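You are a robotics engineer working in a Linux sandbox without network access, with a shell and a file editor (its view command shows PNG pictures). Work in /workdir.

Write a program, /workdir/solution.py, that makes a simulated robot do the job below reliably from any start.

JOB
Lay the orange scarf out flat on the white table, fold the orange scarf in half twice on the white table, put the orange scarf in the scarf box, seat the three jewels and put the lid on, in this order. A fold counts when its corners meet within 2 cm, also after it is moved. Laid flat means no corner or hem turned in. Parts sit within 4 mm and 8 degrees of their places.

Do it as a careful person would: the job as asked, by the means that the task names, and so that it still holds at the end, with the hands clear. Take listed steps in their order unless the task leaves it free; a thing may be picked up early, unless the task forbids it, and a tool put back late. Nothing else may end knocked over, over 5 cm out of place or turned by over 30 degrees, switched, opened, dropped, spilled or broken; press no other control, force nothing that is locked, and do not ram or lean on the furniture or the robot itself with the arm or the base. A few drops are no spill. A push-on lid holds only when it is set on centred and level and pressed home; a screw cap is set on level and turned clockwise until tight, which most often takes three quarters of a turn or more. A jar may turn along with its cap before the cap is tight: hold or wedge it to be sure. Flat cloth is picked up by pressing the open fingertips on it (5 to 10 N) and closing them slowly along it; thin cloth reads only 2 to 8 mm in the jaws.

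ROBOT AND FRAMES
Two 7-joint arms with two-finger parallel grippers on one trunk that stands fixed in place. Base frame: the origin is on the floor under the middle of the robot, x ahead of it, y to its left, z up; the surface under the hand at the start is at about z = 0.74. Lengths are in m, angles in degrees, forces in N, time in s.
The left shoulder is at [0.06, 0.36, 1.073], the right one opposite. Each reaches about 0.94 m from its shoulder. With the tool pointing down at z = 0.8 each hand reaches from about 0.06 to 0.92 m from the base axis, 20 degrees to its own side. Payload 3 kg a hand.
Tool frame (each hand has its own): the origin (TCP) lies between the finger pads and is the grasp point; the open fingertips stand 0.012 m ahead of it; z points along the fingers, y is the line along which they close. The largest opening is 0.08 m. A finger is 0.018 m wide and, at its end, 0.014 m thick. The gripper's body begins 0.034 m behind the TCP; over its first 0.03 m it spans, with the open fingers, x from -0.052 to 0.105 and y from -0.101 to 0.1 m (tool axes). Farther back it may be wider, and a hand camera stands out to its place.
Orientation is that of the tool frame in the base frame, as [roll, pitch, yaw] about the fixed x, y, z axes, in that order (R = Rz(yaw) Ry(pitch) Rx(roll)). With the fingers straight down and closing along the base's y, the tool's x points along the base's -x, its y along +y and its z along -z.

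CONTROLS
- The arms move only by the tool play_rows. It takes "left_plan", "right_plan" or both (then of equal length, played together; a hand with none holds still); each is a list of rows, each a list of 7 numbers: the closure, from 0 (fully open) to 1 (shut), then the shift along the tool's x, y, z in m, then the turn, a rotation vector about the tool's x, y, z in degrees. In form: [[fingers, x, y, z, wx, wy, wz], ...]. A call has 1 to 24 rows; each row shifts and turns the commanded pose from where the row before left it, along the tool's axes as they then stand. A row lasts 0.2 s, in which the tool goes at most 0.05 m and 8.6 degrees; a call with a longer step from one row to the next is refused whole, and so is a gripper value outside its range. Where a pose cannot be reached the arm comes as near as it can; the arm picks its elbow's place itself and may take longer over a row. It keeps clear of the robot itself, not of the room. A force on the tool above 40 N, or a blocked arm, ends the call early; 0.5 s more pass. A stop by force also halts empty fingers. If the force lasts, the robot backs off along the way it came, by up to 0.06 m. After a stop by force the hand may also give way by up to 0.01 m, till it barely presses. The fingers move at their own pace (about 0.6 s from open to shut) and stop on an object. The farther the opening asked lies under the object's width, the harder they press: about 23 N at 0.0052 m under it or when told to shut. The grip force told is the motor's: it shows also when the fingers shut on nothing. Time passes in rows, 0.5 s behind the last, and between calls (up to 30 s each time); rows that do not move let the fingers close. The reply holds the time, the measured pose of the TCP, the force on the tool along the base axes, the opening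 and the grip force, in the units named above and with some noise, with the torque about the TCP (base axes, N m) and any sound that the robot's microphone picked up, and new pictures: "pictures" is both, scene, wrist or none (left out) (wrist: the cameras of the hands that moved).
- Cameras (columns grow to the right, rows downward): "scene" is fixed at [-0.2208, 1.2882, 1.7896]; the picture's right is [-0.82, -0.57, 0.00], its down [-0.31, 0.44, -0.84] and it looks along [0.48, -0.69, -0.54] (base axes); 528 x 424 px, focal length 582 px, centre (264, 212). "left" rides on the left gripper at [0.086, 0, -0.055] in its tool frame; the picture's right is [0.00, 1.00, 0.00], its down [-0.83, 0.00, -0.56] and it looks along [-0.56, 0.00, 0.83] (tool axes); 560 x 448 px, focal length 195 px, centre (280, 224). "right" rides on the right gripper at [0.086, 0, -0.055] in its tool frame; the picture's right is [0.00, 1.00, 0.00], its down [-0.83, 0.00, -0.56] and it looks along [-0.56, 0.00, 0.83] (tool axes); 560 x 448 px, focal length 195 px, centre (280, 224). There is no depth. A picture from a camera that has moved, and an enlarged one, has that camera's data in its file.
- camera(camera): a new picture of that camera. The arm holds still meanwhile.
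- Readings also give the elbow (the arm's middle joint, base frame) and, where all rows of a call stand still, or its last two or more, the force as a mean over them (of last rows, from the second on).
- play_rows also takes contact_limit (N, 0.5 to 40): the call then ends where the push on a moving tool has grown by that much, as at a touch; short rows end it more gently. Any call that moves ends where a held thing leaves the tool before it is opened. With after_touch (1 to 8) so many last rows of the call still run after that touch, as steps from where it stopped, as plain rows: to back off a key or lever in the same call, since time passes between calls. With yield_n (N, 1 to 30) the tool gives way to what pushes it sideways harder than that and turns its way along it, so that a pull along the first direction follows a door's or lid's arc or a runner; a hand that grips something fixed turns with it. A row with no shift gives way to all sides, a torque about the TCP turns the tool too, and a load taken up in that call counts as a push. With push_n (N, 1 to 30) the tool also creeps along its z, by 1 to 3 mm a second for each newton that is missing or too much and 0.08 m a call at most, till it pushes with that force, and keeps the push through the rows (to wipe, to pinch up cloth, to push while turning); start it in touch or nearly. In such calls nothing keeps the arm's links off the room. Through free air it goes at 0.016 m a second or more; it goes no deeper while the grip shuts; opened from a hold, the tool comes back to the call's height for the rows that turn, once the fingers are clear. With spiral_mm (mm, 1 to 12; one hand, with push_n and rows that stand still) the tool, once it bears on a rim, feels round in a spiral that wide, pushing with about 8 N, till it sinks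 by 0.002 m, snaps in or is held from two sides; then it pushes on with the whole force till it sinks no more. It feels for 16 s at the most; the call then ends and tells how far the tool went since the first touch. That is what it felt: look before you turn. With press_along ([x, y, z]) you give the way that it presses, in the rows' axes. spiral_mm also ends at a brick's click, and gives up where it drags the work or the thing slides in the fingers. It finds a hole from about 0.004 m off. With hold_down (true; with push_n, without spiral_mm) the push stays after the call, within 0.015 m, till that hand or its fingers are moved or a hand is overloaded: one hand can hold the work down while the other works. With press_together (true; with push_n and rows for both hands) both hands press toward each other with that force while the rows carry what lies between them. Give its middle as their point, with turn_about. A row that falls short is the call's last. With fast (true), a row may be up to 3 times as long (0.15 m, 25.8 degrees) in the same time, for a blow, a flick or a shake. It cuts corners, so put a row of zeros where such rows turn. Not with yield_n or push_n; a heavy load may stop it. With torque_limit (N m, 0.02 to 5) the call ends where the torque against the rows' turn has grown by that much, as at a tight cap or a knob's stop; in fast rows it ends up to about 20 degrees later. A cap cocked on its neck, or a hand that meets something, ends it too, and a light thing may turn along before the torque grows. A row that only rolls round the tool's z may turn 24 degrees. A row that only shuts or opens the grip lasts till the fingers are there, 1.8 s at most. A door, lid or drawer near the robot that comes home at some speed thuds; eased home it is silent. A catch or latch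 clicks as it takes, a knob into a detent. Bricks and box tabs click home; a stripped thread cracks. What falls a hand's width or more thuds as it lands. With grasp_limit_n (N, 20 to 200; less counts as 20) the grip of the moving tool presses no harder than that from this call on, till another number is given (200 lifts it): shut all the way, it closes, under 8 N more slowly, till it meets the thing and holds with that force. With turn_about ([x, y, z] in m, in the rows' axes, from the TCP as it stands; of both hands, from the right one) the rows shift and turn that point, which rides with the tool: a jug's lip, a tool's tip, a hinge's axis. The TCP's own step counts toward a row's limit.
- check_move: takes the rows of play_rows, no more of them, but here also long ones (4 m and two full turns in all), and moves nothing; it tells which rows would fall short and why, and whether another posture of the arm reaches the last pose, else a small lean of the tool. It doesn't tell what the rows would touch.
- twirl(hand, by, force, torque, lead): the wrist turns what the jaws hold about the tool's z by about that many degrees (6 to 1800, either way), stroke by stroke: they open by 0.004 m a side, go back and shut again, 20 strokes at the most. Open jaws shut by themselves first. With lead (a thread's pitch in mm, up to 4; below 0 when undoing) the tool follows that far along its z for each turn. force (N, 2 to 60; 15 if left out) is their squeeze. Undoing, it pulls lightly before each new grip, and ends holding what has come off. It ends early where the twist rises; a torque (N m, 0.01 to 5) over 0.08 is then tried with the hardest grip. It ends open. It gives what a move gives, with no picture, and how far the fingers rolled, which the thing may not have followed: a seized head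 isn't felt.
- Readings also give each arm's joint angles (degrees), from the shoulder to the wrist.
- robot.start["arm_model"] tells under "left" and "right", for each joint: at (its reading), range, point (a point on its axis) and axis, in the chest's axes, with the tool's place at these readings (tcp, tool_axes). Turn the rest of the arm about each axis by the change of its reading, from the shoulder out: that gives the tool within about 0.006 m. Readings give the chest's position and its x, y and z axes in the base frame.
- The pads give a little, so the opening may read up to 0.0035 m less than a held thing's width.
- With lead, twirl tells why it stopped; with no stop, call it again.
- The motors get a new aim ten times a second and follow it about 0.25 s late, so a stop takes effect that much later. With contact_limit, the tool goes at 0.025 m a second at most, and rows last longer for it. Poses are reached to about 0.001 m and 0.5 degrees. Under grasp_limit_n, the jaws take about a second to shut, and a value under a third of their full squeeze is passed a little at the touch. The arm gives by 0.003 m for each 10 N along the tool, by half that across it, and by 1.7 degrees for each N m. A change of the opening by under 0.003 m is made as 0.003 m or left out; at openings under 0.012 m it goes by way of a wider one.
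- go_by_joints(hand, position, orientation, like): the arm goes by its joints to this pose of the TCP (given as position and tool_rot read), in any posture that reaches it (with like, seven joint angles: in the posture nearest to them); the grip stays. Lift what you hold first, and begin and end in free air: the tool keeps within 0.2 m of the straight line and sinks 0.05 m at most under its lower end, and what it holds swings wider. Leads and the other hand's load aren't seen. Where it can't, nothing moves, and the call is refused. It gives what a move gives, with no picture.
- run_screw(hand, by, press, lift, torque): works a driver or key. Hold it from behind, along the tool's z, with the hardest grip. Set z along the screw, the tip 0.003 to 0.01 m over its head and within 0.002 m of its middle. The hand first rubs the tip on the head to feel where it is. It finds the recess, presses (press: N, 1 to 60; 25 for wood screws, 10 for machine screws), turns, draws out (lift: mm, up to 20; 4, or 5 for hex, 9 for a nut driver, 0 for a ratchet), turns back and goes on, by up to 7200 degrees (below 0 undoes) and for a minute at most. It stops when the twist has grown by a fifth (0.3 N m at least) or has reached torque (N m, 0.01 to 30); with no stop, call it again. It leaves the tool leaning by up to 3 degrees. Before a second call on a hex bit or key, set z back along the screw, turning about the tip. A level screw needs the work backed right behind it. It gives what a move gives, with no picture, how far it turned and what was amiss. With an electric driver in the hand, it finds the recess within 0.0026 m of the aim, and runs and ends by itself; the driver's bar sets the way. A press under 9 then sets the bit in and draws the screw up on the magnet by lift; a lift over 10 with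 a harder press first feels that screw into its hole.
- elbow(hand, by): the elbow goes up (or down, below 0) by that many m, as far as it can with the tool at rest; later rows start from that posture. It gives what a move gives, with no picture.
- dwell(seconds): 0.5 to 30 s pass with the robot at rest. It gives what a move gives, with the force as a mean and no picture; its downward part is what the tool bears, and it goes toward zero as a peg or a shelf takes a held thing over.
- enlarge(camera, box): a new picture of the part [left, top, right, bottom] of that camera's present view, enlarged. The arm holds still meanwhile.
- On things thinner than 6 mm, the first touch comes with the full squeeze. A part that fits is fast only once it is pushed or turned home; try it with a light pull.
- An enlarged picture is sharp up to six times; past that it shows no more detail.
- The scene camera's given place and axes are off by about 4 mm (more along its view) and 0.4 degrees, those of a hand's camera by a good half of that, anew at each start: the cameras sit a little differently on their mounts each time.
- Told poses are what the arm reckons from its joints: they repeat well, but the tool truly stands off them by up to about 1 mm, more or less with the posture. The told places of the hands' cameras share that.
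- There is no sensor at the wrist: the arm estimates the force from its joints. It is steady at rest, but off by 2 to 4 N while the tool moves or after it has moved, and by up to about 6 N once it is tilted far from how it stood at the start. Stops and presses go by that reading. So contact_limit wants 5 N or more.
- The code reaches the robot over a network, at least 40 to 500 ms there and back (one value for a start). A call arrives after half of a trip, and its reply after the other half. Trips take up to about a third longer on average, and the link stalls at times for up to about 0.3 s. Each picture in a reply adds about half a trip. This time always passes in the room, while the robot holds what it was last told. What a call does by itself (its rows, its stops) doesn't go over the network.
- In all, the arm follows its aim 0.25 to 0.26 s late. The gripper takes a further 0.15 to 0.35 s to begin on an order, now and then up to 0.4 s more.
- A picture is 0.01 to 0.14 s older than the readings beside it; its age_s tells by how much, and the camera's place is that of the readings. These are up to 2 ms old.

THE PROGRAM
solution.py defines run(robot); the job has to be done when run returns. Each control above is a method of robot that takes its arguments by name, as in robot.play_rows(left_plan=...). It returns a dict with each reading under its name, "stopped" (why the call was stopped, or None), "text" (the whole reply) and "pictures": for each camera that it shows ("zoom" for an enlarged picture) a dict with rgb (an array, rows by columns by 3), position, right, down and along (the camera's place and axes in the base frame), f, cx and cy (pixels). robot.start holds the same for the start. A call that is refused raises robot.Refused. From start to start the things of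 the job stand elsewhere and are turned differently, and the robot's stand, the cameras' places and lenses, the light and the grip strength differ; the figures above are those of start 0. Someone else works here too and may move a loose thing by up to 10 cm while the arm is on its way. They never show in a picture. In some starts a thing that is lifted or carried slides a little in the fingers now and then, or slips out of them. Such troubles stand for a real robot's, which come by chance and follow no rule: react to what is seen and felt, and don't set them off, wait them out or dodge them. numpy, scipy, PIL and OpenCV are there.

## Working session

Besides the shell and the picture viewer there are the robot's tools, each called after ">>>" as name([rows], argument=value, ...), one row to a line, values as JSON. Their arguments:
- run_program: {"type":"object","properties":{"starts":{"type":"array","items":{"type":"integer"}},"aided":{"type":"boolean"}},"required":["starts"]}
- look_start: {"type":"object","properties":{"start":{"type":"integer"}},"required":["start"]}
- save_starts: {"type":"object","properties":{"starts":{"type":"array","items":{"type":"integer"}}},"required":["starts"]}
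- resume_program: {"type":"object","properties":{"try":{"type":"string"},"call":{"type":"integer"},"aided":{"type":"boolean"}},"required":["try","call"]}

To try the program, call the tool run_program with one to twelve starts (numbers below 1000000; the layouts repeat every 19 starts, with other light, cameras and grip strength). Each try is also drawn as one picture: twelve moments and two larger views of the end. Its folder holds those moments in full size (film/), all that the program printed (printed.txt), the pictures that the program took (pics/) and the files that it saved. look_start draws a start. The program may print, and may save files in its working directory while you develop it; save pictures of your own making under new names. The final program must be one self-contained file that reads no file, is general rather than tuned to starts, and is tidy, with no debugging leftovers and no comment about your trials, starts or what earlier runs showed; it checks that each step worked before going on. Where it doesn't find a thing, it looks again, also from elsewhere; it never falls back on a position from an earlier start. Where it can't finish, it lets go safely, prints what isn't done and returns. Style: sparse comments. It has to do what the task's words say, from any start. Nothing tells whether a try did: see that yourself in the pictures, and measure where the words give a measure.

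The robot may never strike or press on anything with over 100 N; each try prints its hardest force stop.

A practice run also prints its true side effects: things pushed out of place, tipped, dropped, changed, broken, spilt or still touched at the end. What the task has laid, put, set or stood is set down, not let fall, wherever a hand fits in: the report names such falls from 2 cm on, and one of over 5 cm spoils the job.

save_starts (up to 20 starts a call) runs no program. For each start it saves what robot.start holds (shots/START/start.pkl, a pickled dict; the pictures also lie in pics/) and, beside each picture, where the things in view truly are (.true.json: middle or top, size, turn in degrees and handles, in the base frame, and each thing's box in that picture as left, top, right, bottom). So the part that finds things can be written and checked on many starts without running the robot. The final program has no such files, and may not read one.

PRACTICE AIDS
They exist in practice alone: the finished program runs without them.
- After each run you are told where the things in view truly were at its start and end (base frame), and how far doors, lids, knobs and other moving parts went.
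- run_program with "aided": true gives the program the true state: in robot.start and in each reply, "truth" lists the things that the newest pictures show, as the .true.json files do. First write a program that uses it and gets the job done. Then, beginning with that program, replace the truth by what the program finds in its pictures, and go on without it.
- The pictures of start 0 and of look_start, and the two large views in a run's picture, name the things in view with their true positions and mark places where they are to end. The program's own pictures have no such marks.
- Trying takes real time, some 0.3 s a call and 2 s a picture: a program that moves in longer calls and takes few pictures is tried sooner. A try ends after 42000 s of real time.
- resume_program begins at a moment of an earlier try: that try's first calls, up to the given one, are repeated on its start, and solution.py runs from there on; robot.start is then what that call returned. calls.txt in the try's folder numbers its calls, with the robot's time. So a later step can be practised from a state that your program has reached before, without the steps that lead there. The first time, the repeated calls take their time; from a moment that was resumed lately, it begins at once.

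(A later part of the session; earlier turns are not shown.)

```bash
cd /workdir; for s in 95 98 104 107; do echo "== $s"; cut -c1-260 runs/014_start$s/log.txt; done
```

```text
== 95
    6|0 survey 0.419 [0.674, 0.037] [0.685, 0.04, 0.74] box [0.6174, 0.3295] 204.7765 ([0.614, 0.333, 0.763], -155.0, 0) lid [0.7634, -0.3608] -71.011 ([0.762, -0.361, 0.761], 109.0, 0) {'ring': [0.496, -0.018], 'square brooch': [0.506, -0.33], 'round brooch':
   20|1 calib right [-0.9, -0.6, 2.0, -0.9, 2.3, 1.7, -0.1, -0.1, 763.0, -361.4, -71119.4] 0.1034 ([0.762, -0.361, 0.761], 109.0, 0)
   34|1 calib left [-2.4, -2.0, 9.3, 1.3, 3.8, 2.2, -1.2, -1.3, 614.6, 332.2, 204639.2] 0.0908 ([0.614, 0.333, 0.763], -155.0, 0)
   34|1 work [0.639, -0.0574]
   38|1 close ring [0.4987, -0.017] 0.0 ([0.499, -0.017, 0.752], -67.0, 0)
   44|1 grip ring 0.0267 [0.4998, -0.0168, 0.764, -55.5, 0.0, 0.3] ([0.5, -0.016, 0.752], -67.0, 0)
   55|2 set down ring [0.4865, 0.5145]
   60|2 close round brooch [0.4842, -0.1068] 0.0 ([0.484, -0.106, 0.749], -86.0, 0)
   66|2 grip round brooch 0.0363 [0.4843, -0.1076, 0.76, -62.8998, 0.1, 0.1] ([0.484, -0.106, 0.749], -86.0, 0)
   78|2 set down round brooch [0.4865, 0.6045]
   82|2 watch [0.1464, 0.2791] 0.0312 -5.4403 [0.042, 0.036, 0.0421, 0.0221] [0, 0, 0, 0] [[.654,.109,.741],[.726,.046,.741],[.629,-.033,.773],[.673,.074,.767]] 0.25
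   82|2 tip [0.6014, -0.0839] 4.866
   90|3 pinched {'left': 0.0027} [[.657,.11,.741],[.726,.043,.741],[.617,-.041,.768],[.674,.071,.765]] 0.23
  102|5 survey 0.419 [0.674, 0.037] [0.685, 0.04, 0.74] box [0.6146, 0.3322] 204.6392 ([0.614, 0.333, 0.763], -155.0, 0) lid [0.7638, -0.3604] -71.0156 ([0.762, -0.361, 0.761], 109.0, 0) {'ring': [0.487, 0.515], 'round brooch': [0.487, 0.605], 'square brooch':
  110|6 lid [0.7627, -0.3613] -71.1235 ([0.762, -0.361, 0.761], 109.0, 0)
  112|6 lid low None None
  116|6 grip lid 0.023 [0.7625, -0.3612, 0.7763, 108.8, -0.4, -0.0] ([0.762, -0.361, 0.761], 109.0, 0)
  118|6 lid up [0.7622, -0.3608, 0.8393, 108.6993, -0.4, 0.1] ([0.762, -0.361, 0.825], 109.0, 0)
  125|7 set down lid [0.7565, -0.4155]
  157|8 survey 0.419 [0.674, 0.037] [0.685, 0.04, 0.74] box [0.6148, 0.3327] 204.6287 ([0.614, 0.333, 0.763], -155.0, 0) lid [0.7577, -0.4167] -89.6887 ([0.756, -0.416, 0.761], 90.0, 0) {'square brooch': [0.507, -0.331], 'round brooch': [0.487, 0.604]}
== 98
    6|0 survey 0.373 [0.628, 0.037] [0.635, 0.04, 0.74] box [0.6942, 0.3992] 167.218 ([0.696, 0.397, 0.763], 168.0, 0) lid [0.7316, -0.3889] 85.3818 ([0.733, -0.389, 0.761], 85.0, 0) {'ring': [0.627, -0.102], 'round brooch': [0.597, -0.171], 'square brooch': [
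   20|1 calib right [-0.7, -0.3, 5.9, -2.2, 0.4, 1.0, -0.0, -0.1, 732.4, -389.1, 85321.6] 0.0728 ([0.733, -0.389, 0.761], 85.0, 0)
   34|1 calib left [-1.0, 0.5, -2.6, -4.8, -1.7, -3.2, -0.9, -1.0, 696.4, 396.9, 167450.2] 0.083 ([0.696, 0.397, 0.763], 168.0, 0)
   34|1 work [0.593, 0.0]
   37|1 close ring [0.6292, -0.1069] 26.5646 ([0.629, -0.106, 0.752], -32.0, 0)
   43|1 grip ring 0.0273 [0.6285, -0.1071, 0.7623, -69.4005, -0.1, 0.3] ([0.629, -0.106, 0.752], -32.0, 0)
   56|1 set down ring [0.4405, 0.4995]
   61|2 close round brooch [0.5984, -0.1737] 45.0 ([0.599, -0.174, 0.749], -112.0, 0)
   67|2 grip round brooch 0.0363 [0.5986, -0.1729, 0.7599, -59.6007, 0.2, -0.2] ([0.599, -0.174, 0.749], -112.0, 0)
   80|2 set down round brooch [0.4405, 0.4095]
   84|2 close square brooch [0.4406, -0.2207] 45.0 ([0.44, -0.221, 0.749], -44.0, 0)
   91|3 grip square brooch 0.027 [0.4402, -0.2212, 0.7592, -45.001, -0.2, 0.3] ([0.44, -0.221, 0.749], -45.0, 0)
  104|3 set down square brooch [0.4405, 0.5895]
  108|3 watch [0.1384, 0.2493] 0.0255 -15.2965 [0.0313, 0.0168, 0.0462, 0.0213] [1, 1, 0, 0] [[.575,.215,.741],[.647,.096,.741],[.532,.054,.784],[.6,.14,.762]] 0.2
  108|3 tip [0.589, 0.1891] -68.1038
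  118|4    TEXT ['stops so far: 1, the hardest at 40 N', 'stopped in row 6 (left hand): the force on the tool passed its limit at 40 N (the readings are from after the stop); the commanded pose is now the measured one']
  121|5    TEXT ['stops so far: 1, the hardest at 40 N']
  122|5    TEXT ['stops so far: 1, the hardest at 40 N']
  122|5 pinched {'left': 0.0022} [[.572,.218,.766],[.648,.095,.741],[.532,.055,.781],[.601,.143,.765]] 0.2
  126|6    TEXT ['stops so far: 1, the hardest at 40 N']
  128|6    TEXT ['stops so far: 1, the hardest at 40 N']
  131|6    TEXT ['stops so far: 1, the hardest at 40 N']
  133|6    TEXT ['stops so far: 1, the hardest at 40 N']
  134|6    TEXT ['stops so far: 1, the hardest at 40 N']
  138|7    TEXT ['stops so far: 1, the hardest at 40 N']
  141|7    TEXT ['stops so far: 1, the hardest at 40 N']
  141|7 survey 0.373 [0.628, 0.037] [0.635, 0.04, 0.74] box [0.6978, 0.3959] 167.4251 ([0.696, 0.397, 0.763], 168.0, 0) lid [0.7329, -0.3891] 85.2775 ([0.733, -0.389, 0.761], 85.0, 0) {'square brooch': [0.44, 0.589], 'ring': [0.439, 0.499], 'round brooch': [0.
  146|7    TEXT ['stops so far: 1, the hardest at 40 N']
  146|7 box [0.6973, 0.3952] 167.3994 ([0.696, 0.397, 0.763], 168.0, 0)
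  148|7    TEXT ['stops so far: 1, the hardest at 40 N']
  153|7    TEXT ['stops so far: 1, the hardest at 40 N']
  153|7 close ring [0.4398, 0.4987] 0.0 ([0.438, 0.499, 0.752], -32.0, 0)
  154|7    TEXT ['stops so far: 1, the hardest at 40 N']
  157|7    TEXT ['stops so far: 1, the hardest at 40 N']
  159|7    TEXT ['stops so far: 1, the hardest at 40 N']
  159|7 grip ring 0.0273 [0.4399, 0.4992, 0.7639, 5.2007, -0.1, -0.4] ([0.438, 0.5, 0.752], -31.0, 0)
  160|7    TEXT ['stops so far: 1, the hardest at 40 N']
  164|7    TEXT ['stops so far: 1, the hardest at 40 N']
  164|7 box low None None ([0.738, 0.278, 0.812], -139.0, 1)
  165|7    TEXT ['stops so far: 1, the hardest at 40 N']
  167|8    TEXT ['stops so far: 1, the hardest at 40 N']
  167|8 seat ring [0.7393, 0.2772] [0.7392, 0.277, 0.793, -102.2969, -0.3, -0.6] 0.0 ([0.738, 0.279, 0.78], -139.0, 1) ([0.696, 0.397, 0.763], 168.0, 0)
  170|8    TEXT ['the left tool went since the first touch: [-0.0001, 0.0005, -0.0073]', 'stops so far: 1, the hardest at 40 N', 'stopped in row 3 (left hand): it sank and bears again, or is held from two sides; the commanded pose is now the measured one']
  170|8 spiral ring [0.7394, 0.2771, 0.7851, -102.2037, 0.3, -0.7] 0.0079 ([0.738, 0.279, 0.772], -125.0, 21) ([0.695, 0.4, 0.763], 168.0, 0)
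  173|8    TEXT ['stops so far: 1, the hardest at 40 N']
  174|8    TEXT ['stops so far: 1, the hardest at 40 N']
  174|8 close ring [0.7385, 0.2796] 0.0 ([0.737, 0.282, 0.768], -125.0, 0)
  176|8    TEXT ['stops so far: 1, the hardest at 40 N']
  176|8 box [0.696, 0.3987] 167.7163 ([0.695, 0.4, 0.763], 168.0, 0)
  178|8    TEXT ['stops so far: 1, the hardest at 40 N']
  181|8    TEXT ['stops so far: 1, the hardest at 40 N']
  181|8 close round brooch [0.4408, 0.4065] 45.0 ([0.44, 0.408, 0.749], -112.0, 0)
  182|8    TEXT ['stops so far: 1, the hardest at 40 N']
  186|8    TEXT ['stops so far: 1, the hardest at 40 N']
  187|8    TEXT ['stops so far: 1, the hardest at 40 N']
  187|8 grip round brooch 0.0369 [0.4416, 0.4057, 0.7596, -8.3, 0.0, 0.1] ([0.44, 0.408, 0.749], -112.0, 0)
  188|8    TEXT ['stops so far: 1, the hardest at 40 N']
  192|8    TEXT ['stops so far: 1, the hardest at 40 N']
  192|8 box low None None ([0.673, 0.298, 0.811], 155.0, 1)
  193|8    TEXT ['stops so far: 1, the hardest at 40 N']
  195|9    TEXT ['stops so far: 1, the hardest at 40 N']
  195|9 seat round brooch [0.6735, 0.2951] [0.6735, 0.2948, 0.7871, -102.2991, 0.5, 0.1] 0.0019 ([0.672, 0.297, 0.775], 155.0, 7) ([0.695, 0.4, 0.763], 168.0, 0)
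  212|9    TEXT ['the left tool went since the first touch: [-0.0002, -0.0027, -0.0043]', 'stops so far: 1, the hardest at 40 N']
  212|9 spiral round brooch [0.6733, 0.2919, 0.7816, -101.6, 0.2, 0.0] 0.0074 ([0.672, 0.294, 0.77], 157.0, 0) ([0.702, 0.398, 0.763], 165.0, 0)
  215|10    TEXT ['stops so far: 1, the hardest at 40 N']
  216|10    TEXT ['stops so far: 1, the hardest at 40 N']
  216|10 close round brooch [0.6735, 0.2924] 45.0 ([0.672, 0.294, 0.77], 157.0, 0)
  218|10    TEXT ['stops so far: 1, the hardest at 40 N']
  218|10 box [0.7034, 0.3962] 164.3601 ([0.702, 0.398, 0.763], 165.0, 0)
  220|10    TEXT ['stops so far: 1, the hardest at 40 N']
  224|10    TEXT ['stops so far: 1, the hardest at 40 N']
  224|10 close square brooch [0.4397, 0.5886] 45.0 ([0.438, 0.589, 0.749], -45.0, 0)
  226|10    TEXT ['stops so far: 1, the hardest at 40 N']
  229|10    TEXT ['stops so far: 1, the hardest at 40 N']
  230|10    TEXT ['stops so far: 1, the hardest at 40 N']
  230|10 grip square brooch 0.0273 [0.44, 0.5893, 0.7597, 44.9993, 0.1, -0.4] ([0.438, 0.59, 0.749], -45.0, 0)
  232|10    TEXT ['stops so far: 1, the hardest at 40 N']
  236|10    TEXT ['stops so far: 1, the hardest at 40 N']
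  236|10 box low None None ([0.611, 0.315, 0.809], 165.0, 0)
  238|10    TEXT ['stops so far: 1, the hardest at 40 N']
  240|10    TEXT ['stops so far: 1, the hardest at 40 N']
  240|10 seat square brooch [0.6106, 0.3121] [0.611, 0.3124, 0.7887, -105.7993, -0.1, -0.4] 0.0003 ([0.61, 0.315, 0.777], 164.0, 0) ([0.702, 0.398, 0.763], 165.0, 0)
  246|11    TEXT ['the left tool went since the first touch: [-0.0007, -0.0045, -0.0069]', 'stops so far: 1, the hardest at 40 N', 'stopped in row 3 (left hand): it sank and bears again, or is held from two sides; the commanded pose is now the measured one']
  246|11 spiral square brooch [0.6103, 0.3078, 0.7815, -106.0017, 0.5, -0.2] 0.0075 ([0.609, 0.311, 0.769], 164.0, 0) ([0.704, 0.397, 0.763], 164.0, 0)
  249|11    TEXT ['stops so far: 1, the hardest at 40 N']
  250|11    TEXT ['stops so far: 1, the hardest at 40 N']
  250|11 close square brooch [0.6106, 0.3089] -15.9452 ([0.61, 0.311, 0.77], 164.0, 0)
  254|11    TEXT ['stops so far: 1, the hardest at 40 N']
  258|11    TEXT ['stops so far: 1, the hardest at 40 N']
  258|11 lid [0.7329, -0.3895] 85.284 ([0.733, -0.389, 0.761], 85.0, 0)
  259|11    TEXT ['stops so far: 1, the hardest at 40 N']
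  259|11 lid low None None
  263|11    TEXT ['stops so far: 1, the hardest at 40 N']
  264|11    TEXT ['stops so far: 1, the hardest at 40 N']
  264|11 grip lid 0.0229 [0.7341, -0.3894, 0.7766, 85.2, -0.2, 0.0] ([0.734, -0.389, 0.761], 85.0, 0)
  266|12    TEXT ['stops so far: 1, the hardest at 40 N']
  266|12 lid up [0.7338, -0.3893, 0.8385, 85.1998, -0.1, 0.1] ([0.734, -0.389, 0.823], 85.0, 0)
  269|12    TEXT ['stops so far: 1, the hardest at 40 N']
  271|12    TEXT ['stops so far: 1, the hardest at 40 N']
  273|12    TEXT ['stops so far: 1, the hardest at 40 N']
  275|12    TEXT ['stops so far: 1, the hardest at 40 N']
  275|12 set down lid [0.5155, 0.0045]
  279|12    TEXT ['stops so far: 1, the hardest at 40 N']
  282|12    TEXT ['stops so far: 1, the hardest at 40 N']
  285|12    TEXT ['stops so far: 1, the hardest at 40 N']
  285|12 lid [0.5155, 0.0017] 0.1099 ([0.515, 0.003, 0.761], 0.0, 0)
  288|12    TEXT ['stops so far: 1, the hardest at 40 N']
  288|12 lid low None None
  290|12    TEXT ['stops so far: 1, the hardest at 40 N']
  292|13    TEXT ['stops so far: 1, the hardest at 40 N']
  292|13 grip lid 0.0229 [0.5148, 0.0018, 0.7777, 0.2, 0.1, 0.0] ([0.515, 0.004, 0.761], 0.0, 0)
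  294|13    TEXT ['stops so far: 1, the hardest at 40 N']
  294|13 lid up [0.515, 0.0019, 0.839, 0.2, 0.0, 0.0] ([0.515, 0.004, 0.823], 0.0, 0)
  297|13    TEXT ['stops so far: 1, the hardest at 40 N']
  297|13 over [0.7068, 0.3948, 0.8394, -15.3995, 0.3, 0.1] ([0.706, 0.396, 0.823], -15.0, 0) ([0.704, 0.397, 0.763], 165.0, 0)
  298|13    TEXT ['stops so far: 1, the hardest at 40 N']
  302|13    TEXT ['stops so far: 1, the hardest at 40 N']
  302|13 touch [0.7054, 0.3955, 0.8058, -15.799, 0.3, 0.2] 0.0172 ([0.704, 0.397, 0.789], -16.0, 0) ([0.704, 0.397, 0.763], 164.0, 0)
  304|13    TEXT ['stops so far: 1, the hardest at 40 N']
  304|13 pushed [0.7055, 0.3954, 0.8056, -15.7986, 0.4, 0.2] 0.0174 ([0.704, 0.397, 0.789], -16.0, 0) ([0.704, 0.397, 0.763], 164.0, 0)
  307|13    TEXT ['stops so far: 1, the hardest at 40 N']
  307|13 pushed [0.706, 0.3954, 0.8051, -15.6963, 0.7, 0.3] 0.0179 ([0.705, 0.397, 0.789], -16.0, 0) ([0.705, 0.397, 0.763], 164.0, 0)
  310|13    TEXT ['stops so far: 1, the hardest at 40 N']
  310|13 TROUBLE the left hand did not reach its pose ['run', 'close_box', 'release', 'play'] {'left': [0.707, 0.395, 0.867, -15.799, 0.1, 0.3], 'right': [0.36, -0.601, 1.047, 0.201, 0.2, 0.2]} {'left': 0.0329, 'right': 0.08}
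  312|13    TEXT ['stops so far: 1, the hardest at 40 N']
  312|13    TEXT ['stops so far: 1, the hardest at 40 N']
  314|14    TEXT ['stops so far: 1, the hardest at 40 N']
  314|14    TEXT ['stops so far: 1, the hardest at 40 N']
  317|14    TEXT ['stops so far: 1, the hardest at 40 N']
  320|14    TEXT ['stops so far: 1, the hardest at 40 N']
  324|14    TEXT ['stops so far: 1, the hardest at 40 N']
  327|14    TEXT ['stops so far: 1, the hardest at 40 N']
  331|14    TEXT ['stops so far: 1, the hardest at 40 N']
  334|14    TEXT ['stops so far: 1, the hardest at 40 N']
  334|14 TROUBLE the box or the lid was not found ['run', 'prepare', 'survey'] {'left': [0.581, -0.0, 1.2, 0.1, 0.0, 0.1], 'right': [0.359, -0.599, 1.049, 0.001, -0.3, -0.2]} {'left': 0.08, 'right': 0.08}
  337|14    TEXT ['stops so far: 1, the hardest at 40 N']
  338|14    TEXT ['stops so far: 1, the hardest at 40 N']
  339|14    TEXT ['stops so far: 1, the hardest at 40 N']
  340|14    TEXT ['stops so far: 1, the hardest at 40 N']
  342|14    TEXT ['stops so far: 1, the hardest at 40 N']
  345|15    TEXT ['stops so far: 1, the hardest at 40 N']
  348|15    TEXT ['stops so far: 1, the hardest at 40 N']
  351|15    TEXT ['stops so far: 1, the hardest at 40 N']
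  355|15    TEXT ['stops so far: 1, the hardest at 40 N']
  359|15    TEXT ['stops so far: 1, the hardest at 40 N']
  359|15 TROUBLE the box or the lid was not found ['run', 'prepare', 'survey'] {'left': [0.581, 0.002, 1.199, -0.0, 0.1, -0.1], 'right': [0.36, -0.6, 1.051, -0.1, 0.0, 0.0]} {'left': 0.08, 'right': 0.08}
  361|15    TEXT ['stops so far: 1, the hardest at 40 N']
  362|15    TEXT ['stops so far: 1, the hardest at 40 N']
  363|15    TEXT ['stops so far: 1, the hardest at 40 N']
  364|15    TEXT ['stops so far: 1, the hardest at 40 N']
  366|15    TEXT ['stops so far: 1, the hardest at 40 N']
  370|15    TEXT ['stops so far: 1, the hardest at 40 N']
  374|16    TEXT ['stops so far: 1, the hardest at 40 N']
  377|16    TEXT ['stops so far: 1, the hardest at 40 N']
  381|16    TEXT ['stops so far: 1, the hardest at 40 N']
  385|16    TEXT ['stops so far: 1, the hardest at 40 N']
  385|16 TROUBLE the box or the lid was not found ['run', 'prepare', 'survey'] {'left': [0.58, 0.004, 1.201, -0.1, -0.1, 0.0], 'right': [0.361, -0.598, 1.05, 0.3, 0.0, 0.0]} {'left': 0.08, 'right': 0.08}
  387|16    TEXT ['stops so far: 1, the hardest at 40 N']
  388|16    TEXT ['stops so far: 1, the hardest at 40 N']
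  390|16    TEXT ['stops so far: 1, the hardest at 40 N']
  391|16    TEXT ['stops so far: 1, the hardest at 40 N']
  393|16    TEXT ['stops so far: 1, the hardest at 40 N']
  397|16    TEXT ['stops so far: 1, the hardest at 40 N']
< truncated lines 187-204 >
....0, 0)
   55|2 set down ring [0.4405, 0.5515]
   58|2 watch [0.1553, 0.2726] 0.0284 -15.4949 [0.0563, 0.0358, 0.0547, 0.0591] [1, 0, 1, 0] [[.602,.199,.741],[.679,.111,.741],[.544,.047,.765],[.608,.141,.78]] 0.19
   58|2 tip [0.6243, 0.1906] -57.3388
   68|2 pinched {'left': 0.0023} [[.605,.217,.763],[.679,.111,.741],[.547,.045,.763],[.611,.14,.783]] 0.2
   79|4 survey 0.373 [0.628, 0.089] [0.635, 0.09, 0.74] box [0.6248, 0.39] -84.7359 ([0.626, 0.389, 0.763], -85.0, 0) lid [0.6603, -0.2935] -86.1815 ([0.661, -0.293, 0.761], 94.0, 0) {'ring': [0.441, 0.552], 'square brooch': [0.648, 0.023], 'round brooch': [0.
   85|4 close square brooch [0.6471, 0.023] -7.1244 ([0.647, 0.023, 0.749], 83.0, 0)
   92|4 grip square brooch 0.0 [0.6469, 0.0231, 0.7591, 83.0002, 0.1, 0.1] ([0.655, -0.059, 0.749], 86.0, 0)
   92|4 TROUBLE the square brooch was missed ['clear_with_right', 'move', 'take_jewel', 'grip'] {'left': [0.361, 0.601, 1.05, 0.1, 0.0, -0.1], 'right': [0.647, 0.023, 0.759, 83.0, 0.1, 0.1]} {'left': 0.0798, 'right': 0.0}
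  100|5 survey 0.373 [0.628, 0.089] [0.635, 0.09, 0.74] box [0.6246, 0.3901] -84.7478 ([0.626, 0.389, 0.763], -85.0, 0) lid [0.6599, -0.2942] -86.2057 ([0.661, -0.293, 0.761], 94.0, 0) {'ring': [0.441, 0.552], 'square brooch': [0.655, -0.06], 'round brooch': [
  103|5 close square brooch [0.6553, -0.0595] -4.0856 ([0.655, -0.059, 0.749], 86.0, 0)
  109|5 grip square brooch 0.0274 [0.6541, -0.0597, 0.7597, 86.0002, 0.1, 0.1] ([0.654, -0.059, 0.749], 86.0, 0)
  119|5 set down square brooch [0.4405, -0.2585]
  137|6 survey 0.373 [0.628, 0.089] [0.635, 0.09, 0.74] box [0.6261, 0.389] -84.8848 ([0.626, 0.389, 0.763], -85.0, 0) lid [0.6604, -0.2936] -86.1924 ([0.661, -0.293, 0.761], 94.0, 0) {'square brooch': [0.44, -0.258], 'ring': [0.439, 0.55], 'round brooch': [0.
  140|6 box [0.6262, 0.389] -84.9055 ([0.626, 0.389, 0.763], -85.0, 0)
  146|6 close ring [0.4392, 0.5509] 0.0 ([0.439, 0.551, 0.752], -118.0, 0)
  152|7 grip ring 0.0276 [0.4389, 0.5514, 0.7629, 11.4998, 0.1, -0.1] ([0.439, 0.551, 0.752], -118.0, 0)
  156|7 box low None None ([0.725, 0.464, 0.815], -125.0, 0)
  160|7 seat ring [0.7259, 0.4649] [0.7267, 0.4656, 0.7801, 5.2, 0.4, 0.0] 0.0129 ([0.727, 0.466, 0.769], -124.0, 1) ([0.626, 0.389, 0.763], -85.0, 0)
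  164|7 close ring [0.7268, 0.4655] 0.0 ([0.727, 0.466, 0.768], -124.0, 0)
  170|8 close round brooch [0.4782, -0.4576] 0.0 ([0.478, -0.457, 0.749], -90.0, 0)
  176|8 grip round brooch 0.0366 [0.479, -0.4571, 0.7605, 2.1998, -0.1, 0.1] ([0.478, -0.457, 0.749], -90.0, 0)
  186|8 set down round brooch [0.5155, -0.0035]
  193|8 box [0.6259, 0.3887] -84.8812 ([0.626, 0.389, 0.763], -85.0, 0)
  199|9 close round brooch [0.5169, -0.0039] 0.0 ([0.517, -0.004, 0.749], -1.0, 0)
  206|9 grip round brooch 0.0366 [0.5179, -0.0036, 0.7603, -53.4002, 0.1, -0.1] ([0.518, -0.003, 0.749], -1.0, 0)
  210|9 box low None None ([0.731, 0.398, 0.812], 58.0, 0)
  214|9 seat round brooch [0.7315, 0.3982] [0.7323, 0.3987, 0.7853, 5.3, 0.4, 0.0] 0.0037 ([0.732, 0.398, 0.774], 58.0, 12) ([0.626, 0.389, 0.763], -85.0, 0)
  231|11    TEXT ['the left tool went since the first touch: [0.0009, 0.0039, -0.004]']
  231|11 spiral round brooch [0.7332, 0.4022, 0.781, 4.8, 0.2, -0.0] 0.008 ([0.733, 0.402, 0.77], 57.0, 0) ([0.624, 0.393, 0.763], -85.0, 0)
  235|11 close round brooch [0.7324, 0.4017] 45.0 ([0.733, 0.402, 0.77], 57.0, 0)
  237|11 box [0.6238, 0.3924] -85.3923 ([0.624, 0.393, 0.763], -85.0, 0)
  243|11 close square brooch [0.4404, -0.2573] -3.814 ([0.44, -0.257, 0.749], 86.0, 0)
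  250|11 grip square brooch 0.0274 [0.4407, -0.2568, 0.7596, -93.8, 0.1, 0.0] ([0.441, -0.257, 0.749], 86.0, 0)
  255|12 box low None None ([0.735, 0.336, 0.812], -175.0, 0)
  259|12 seat square brooch [0.7348, 0.3344] [0.7353, 0.3337, 0.7876, 4.5986, 0.4, -0.2] 0.0014 ([0.736, 0.334, 0.777], -175.0, 0) ([0.624, 0.393, 0.763], -85.0, 0)
  262|12    TEXT ['the left tool went since the first touch: [0.0002, 0.0002, -0.0071]', 'stopped in row 3 (left hand): it sank and bears again, or is held from two sides; the commanded pose is now the measured one']
  262|12 spiral square brooch [0.7357, 0.3338, 0.7805, 4.6, 0.3, 0.0] 0.0085 ([0.736, 0.334, 0.77], -175.0, 0) ([0.624, 0.393, 0.763], -86.0, 0)
  266|12 close square brooch [0.7357, 0.333] 4.7635 ([0.736, 0.334, 0.77], -175.0, 0)
  272|13 lid [0.6606, -0.2937] -86.2512 ([0.661, -0.293, 0.761], 94.0, 0)
  274|13 lid low [0.6607, -0.2936] -86.2198
  278|13 grip lid 0.023 [0.662, -0.2947, 0.7773, 93.8, 0.2, 0.0] ([0.662, -0.294, 0.761], 94.0, 0)
  280|13 lid up [0.6613, -0.2949, 0.839, 93.8, 0.2, 0.0] ([0.661, -0.294, 0.823], 94.0, 0)
  289|13 set down lid [0.5155, -0.0035]
  299|14 lid [0.5179, -0.0021] 0.1004 ([0.518, -0.002, 0.761], 0.0, 0)
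  302|14 lid low None None
  306|14 grip lid 0.023 [0.5173, -0.0016, 0.7772, 0.1, 0.1, 0.0] ([0.518, -0.002, 0.761], 0.0, 0)
  308|14 lid up [0.5177, -0.0014, 0.8386, 0.1, 0.0, 0.1] ([0.518, -0.002, 0.823], 0.0, 0)
  311|14 over [0.6235, 0.392, 0.8404, -85.0, 0.0, 0.1] ([0.623, 0.392, 0.824], -85.0, 0) ([0.624, 0.392, 0.763], -86.0, 0)
  315|16 touch [0.6243, 0.3923, 0.8167, -85.9984, 0.3, 0.3] 0.0063 ([0.624, 0.393, 0.801], -86.0, 5) ([0.624, 0.394, 0.763], -86.0, 0)
  318|16 pushed [0.6245, 0.3926, 0.8145, -86.0958, 0.4, 0.6] 0.0085 ([0.625, 0.393, 0.799], -86.0, 5) ([0.624, 0.394, 0.763], -86.0, 0)
  321|17 pushed [0.6251, 0.3945, 0.806, -85.799, 0.1, 0.6] 0.017 ([0.625, 0.394, 0.792], -86.0, 1) ([0.624, 0.394, 0.763], -86.0, 0)
  323|17 TROUBLE the left hand did not reach its pose ['run', 'close_box', 'release', 'play'] {'left': [0.624, 0.392, 0.867, -85.8, -0.1, 0.0], 'right': [0.363, -0.6, 1.049, 0.3, 0.0, -0.1]} {'left': 0.0331, 'right': 0.08}
  350|18 TROUBLE the box or the lid was not found ['run', 'prepare', 'survey'] {'left': [0.583, 0.002, 1.202, -0.4, 0.0, 0.1], 'right': [0.361, -0.599, 1.049, -0.1, -0.1, 0.1]} {'left': 0.08, 'right': 0.08}
  375|19 TROUBLE the box or the lid was not found ['run', 'prepare', 'survey'] {'left': [0.58, 0.003, 1.2, 0.1, 0.1, 0.1], 'right': [0.361, -0.598, 1.049, 0.1, 0.1, 0.0]} {'left': 0.08, 'right': 0.08}
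  402|20 TROUBLE the box or the lid was not found ['run', 'prepare', 'survey'] {'left': [0.58, 0.003, 1.203, 0.0, 0.0, 0.1], 'right': [0.36, -0.6, 1.049, -0.2, -0.1, -0.1]} {'left': 0.08, 'right': 0.08}
  422|21 CAP
== 107
    6|0 survey 0.371 [0.626, -0.059] [0.635, -0.06, 0.74] box [0.6842, 0.214] -79.0588 ([0.686, 0.214, 0.763], -79.0, 0) lid [0.6898, -0.459] -29.6372 ([0.688, -0.461, 0.761], -30.0, 0) {'round brooch': [0.439, -0.129], 'square brooch': [0.427, -0.217], 'ring'
   21|1 calib right [-0.5, -0.8, -1.0, 0.7, -1.9, -0.8, -0.2, -0.1, 688.1, -460.6, -29633.7] 0.0661 ([0.688, -0.461, 0.761], -30.0, 0)
   34|1 calib left [1.9, 2.3, -1.8, -0.7, -0.9, -1.8, -0.4, -0.4, 686.1, 214.1, -78862.2] 0.1143 ([0.686, 0.214, 0.763], -79.0, 0)
   34|1 work [0.591, -0.1387]
   38|1 close round brooch [0.4398, -0.128] 0.0 ([0.44, -0.128, 0.749], 3.0, 0)
   44|1 grip round brooch 0.0361 [0.4401, -0.1275, 0.7596, -66.8997, 0.1, 0.2] ([0.441, -0.128, 0.749], 3.0, 0)
   54|1 set down round brooch [0.4385, 0.3135]
   57|1 close square brooch [0.4245, -0.2187] -37.5686 ([0.425, -0.219, 0.749], -38.0, 0)
   63|2 grip square brooch 0.0269 [0.425, -0.2182, 0.7589, -37.7984, -0.3, -0.3] ([0.425, -0.218, 0.749], -38.0, 0)
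   75|2 set down square brooch [0.4535, 0.4035]
   78|2 close ring [0.4585, -0.0264] 45.0 ([0.459, -0.026, 0.752], 102.0, 0)
   84|2 grip ring 0.0255 [0.458, -0.0269, 0.7636, -59.2, -0.2, -0.0] ([0.458, -0.027, 0.752], 100.0, 0)
   94|3 set down ring [0.4535, 0.2235]
   96|3 watch [0.1324, 0.2942] 0.0264 -29.4914 [0.0108, 0.0354, 0.045, 0.0514] [1, 1, 0, 0] [[.574,.025,.741],[.652,-.051,.741],[.516,-.135,.75],[.568,-.058,.793]] 0.2
   96|3 tip [0.4902, -0.2036] -141.7483
  106|4 pinched {'left': 0.0021} [[.574,.025,.741],[.652,-.051,.741],[.484,-.144,.763],[.568,-.058,.79]] 0.2
  118|6 survey 0.371 [0.626, -0.059] [0.635, -0.06, 0.74] box [0.6862, 0.2143] -79.041 ([0.686, 0.214, 0.763], -79.0, 0) lid [0.6881, -0.4605] -29.5912 ([0.688, -0.461, 0.761], -30.0, 0) {'round brooch': [0.44, 0.313], 'square brooch': [0.833, 0.246], 'ring': 
  126|6 lid [0.6879, -0.4609] -29.6518 ([0.688, -0.461, 0.761], -30.0, 0)
  128|6 lid low None None
  133|7 grip lid 0.023 [0.688, -0.4605, 0.7763, -29.4998, -0.1, -0.1] ([0.688, -0.46, 0.762], -29.0, 0)
  134|7 lid up [0.6884, -0.461, 0.8388, -29.599, -0.2, -0.3] ([0.688, -0.461, 0.824], -30.0, 0)
  144|7 set down lid [0.6935, -0.4965]
  161|8 survey 0.371 [0.626, -0.059] [0.635, -0.06, 0.74] box [0.6874, 0.2141] -78.9031 ([0.686, 0.214, 0.763], -79.0, 0) lid [0.6943, -0.4959] -89.9282 ([0.693, -0.496, 0.761], 90.0, 0) {'round brooch': [0.44, 0.313], 'ring': [0.455, 0.223], 'square brooch': 
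  165|8 box [0.686, 0.2145] -78.9007 ([0.686, 0.214, 0.763], -79.0, 0)
  169|8 close ring [0.4536, 0.2231] 0.0 ([0.454, 0.223, 0.752], 100.0, 0)
  175|8 grip ring 0.0274 [0.4543, 0.2224, 0.7641, -34.3003, 0.1, -0.2] ([0.454, 0.223, 0.752], 100.0, 0)
  179|8 box low None None ([0.776, 0.3, 0.814], 145.0, 0)
  182|8 seat ring [0.7772, 0.3004] [0.778, 0.2999, 0.7916, 11.2, 0.0, -0.4] 0.0014 ([0.777, 0.3, 0.78], 146.0, 1) ([0.686, 0.214, 0.763], -79.0, 0)
  187|8    TEXT ['the left tool went since the first touch: [-0.0003, 0.0013, -0.0106]', 'stopped in row 3 (left hand): it sank and bears again, or is held from two sides; the commanded pose is now the measured one']
  187|8 spiral ring [0.7773, 0.3017, 0.7806, 11.6972, 0.4, -0.4] 0.0124 ([0.777, 0.302, 0.769], 146.0, 6) ([0.684, 0.214, 0.763], -79.0, 0)
  191|8 close ring [0.7759, 0.3015] 0.0 ([0.776, 0.301, 0.768], 147.0, 0)
  193|9 box [0.6832, 0.2136] -78.5049 ([0.684, 0.214, 0.763], -79.0, 0)
  195|9    TEXT ['left hand out of reach, approached as far as the arm can: row 5 (row 5: joint 1 at its end (1 is at the shoulder); short by 0.016 m and 0.0 degrees)']
  195|9 TROUBLE the left hand did not reach its pose ['run', 'seat', 'travel', 'play'] {'left': [0.857, 0.249, 0.887, 11.199, -0.1, 0.3], 'right': [0.362, -0.6, 1.05, -0.2, -0.2, -0.1]} {'left': 0.0453, 'right': 0.0798}
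  208|9 survey 0.371 [0.626, -0.059] [0.635, -0.06, 0.74] box [0.6845, 0.2139] -78.5236 ([0.684, 0.214, 0.763], -79.0, 0) lid [0.6943, -0.4953] -89.8686 ([0.693, -0.496, 0.761], 90.0, 0) {'round brooch': [0.44, 0.313], 'square brooch': [0.452, 0.404]}
  211|9 box [0.6839, 0.2139] -78.4726 ([0.684, 0.214, 0.763], -79.0, 0)
  213|9    TEXT ['left hand out of reach, approached as far as the arm can: row 5 (row 5: the arm is stretched; short by 0.015 m and 0.0 degrees)']
  213|9 TROUBLE the left hand did not reach its pose ['run', 'seat', 'travel', 'play'] {'left': [0.858, 0.25, 0.887, 11.8, 0.0, 0.2], 'right': [0.361, -0.599, 1.05, 0.0, -0.1, 0.0]} {'left': 0.08, 'right': 0.0798}
  225|9 survey 0.371 [0.626, -0.059] [0.635, -0.06, 0.74] box [0.6844, 0.2139] -78.494 ([0.684, 0.214, 0.763], -79.0, 0) lid [0.6939, -0.4955] -89.9006 ([0.693, -0.496, 0.761], 90.0, 0) {'round brooch': [0.44, 0.313], 'square brooch': [0.452, 0.404]}
  228|9 box [0.6838, 0.2142] -78.4423 ([0.684, 0.214, 0.763], -79.0, 0)
  231|10    TEXT ['left hand out of reach, approached as far as the arm can: row 5 (row 5: the arm is stretched; short by 0.016 m and 0.0 degrees)']
  231|10 TROUBLE the left hand did not reach its pose ['run', 'seat', 'travel', 'play'] {'left': [0.857, 0.25, 0.887, 11.3, 0.0, 0.3], 'right': [0.361, -0.601, 1.049, -0.1, -0.1, 0.0]} {'left': 0.08, 'right': 0.0798}
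  242|10 survey 0.371 [0.626, -0.059] [0.635, -0.06, 0.74] box [0.6844, 0.2143] -78.5632 ([0.684, 0.214, 0.763], -79.0, 0) lid [0.6942, -0.4955] -89.8634 ([0.693, -0.496, 0.761], 90.0, 0) {'round brooch': [0.44, 0.313], 'square brooch': [0.452, 0.404]}
  246|10 box [0.6835, 0.214] -78.4801 ([0.684, 0.214, 0.763], -79.0, 0)
  248|10    TEXT ['left hand out of reach, approached as far as the arm can: row 5 (row 5: the arm is stretched; short by 0.014 m and 0.0 degrees)']
  248|10 TROUBLE the left hand did not reach its pose ['run', 'seat', 'travel', 'play'] {'left': [0.858, 0.252, 0.886, 11.6, 0.0, 0.2], 'right': [0.36, -0.598, 1.052, 0.4, 0.4, 0.0]} {'left': 0.08, 'right': 0.0798}
  261|10 survey 0.371 [0.626, -0.059] [0.635, -0.06, 0.74] box [0.6845, 0.214] -78.5717 ([0.684, 0.214, 0.763], -79.0, 0) lid [0.6938, -0.4954] -89.9131 ([0.693, -0.496, 0.761], 90.0, 0) {'round brooch': [0.44, 0.313], 'square brooch': [0.452, 0.404]}
  265|11 box [0.6837, 0.2141] -78.4948 ([0.684, 0.214, 0.763], -79.0, 0)
  267|11    TEXT ['left hand out of reach, approached as far as the arm can: row 5 (row 5: the arm is stretched; short by 0.015 m and 0.0 degrees)']
  267|11 TROUBLE the left hand did not reach its pose ['run', 'seat', 'travel', 'play'] {'left': [0.858, 0.25, 0.886, 11.501, -0.1, -0.3], 'right': [0.36, -0.598, 1.051, -0.3, -0.2, -0.1]} {'left': 0.08, 'right': 0.0798}
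  280|11 survey 0.371 [0.626, -0.059] [0.635, -0.06, 0.74] box [0.6845, 0.2138] -78.5156 ([0.684, 0.214, 0.763], -79.0, 0) lid [0.6943, -0.4956] -89.885 ([0.693, -0.496, 0.761], 90.0, 0) {'round brooch': [0.44, 0.313], 'square brooch': [0.452, 0.404]}
  283|11 box [0.6834, 0.2138] -78.454 ([0.684, 0.214, 0.763], -79.0, 0)
  286|11    TEXT ['left hand out of reach, approached as far as the arm can: row 5 (row 5: the arm is stretched; short by 0.015 m and 0.0 degrees)']
  286|11 TROUBLE the left hand did not reach its pose ['run', 'seat', 'travel', 'play'] {'left': [0.858, 0.249, 0.886, 11.6, -0.1, 0.0], 'right': [0.36, -0.6, 1.05, 0.1, 0.0, 0.2]} {'left': 0.08, 'right': 0.0798}
  298|12 survey 0.371 [0.626, -0.059] [0.635, -0.06, 0.74] box [0.6846, 0.2136] -78.5272 ([0.684, 0.214, 0.763], -79.0, 0) lid [0.6941, -0.4957] -89.89 ([0.693, -0.496, 0.761], 90.0, 0) {'round brooch': [0.44, 0.313], 'square brooch': [0.452, 0.404]}
  302|12 box [0.6833, 0.2141] -78.4433 ([0.684, 0.214, 0.763], -79.0, 0)
  304|12    TEXT ['left hand out of reach, approached as far as the arm can: row 5 (row 5: the arm is stretched; short by 0.016 m and 0.0 degrees)']
  304|12 TROUBLE the left hand did not reach its pose ['run', 'seat', 'travel', 'play'] {'left': [0.858, 0.25, 0.887, 11.5, -0.1, 0.1], 'right': [0.361, -0.6, 1.052, 0.1, 0.0, 0.2]} {'left': 0.08, 'right': 0.0798}
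  317|12 survey 0.371 [0.626, -0.059] [0.635, -0.06, 0.74] box [0.6846, 0.2141] -78.4366 ([0.684, 0.214, 0.763], -79.0, 0) lid [0.6942, -0.4955] -89.8815 ([0.693, -0.496, 0.761], 90.0, 0) {'round brooch': [0.44, 0.313], 'square brooch': [0.452, 0.404]}
  321|12 box [0.6835, 0.214] -78.4798 ([0.684, 0.214, 0.763], -79.0, 0)
  323|12    TEXT ['left hand out of reach, approached as far as the arm can: row 5 (row 5: the arm is stretched; short by 0.017 m and 0.0 degrees)']
  323|12 TROUBLE the left hand did not reach its pose ['run', 'seat', 'travel', 'play'] {'left': [0.858, 0.25, 0.887, 11.7, -0.1, 0.1], 'right': [0.361, -0.599, 1.052, -0.001, 0.2, -0.4]} {'left': 0.08, 'right': 0.0798}
```

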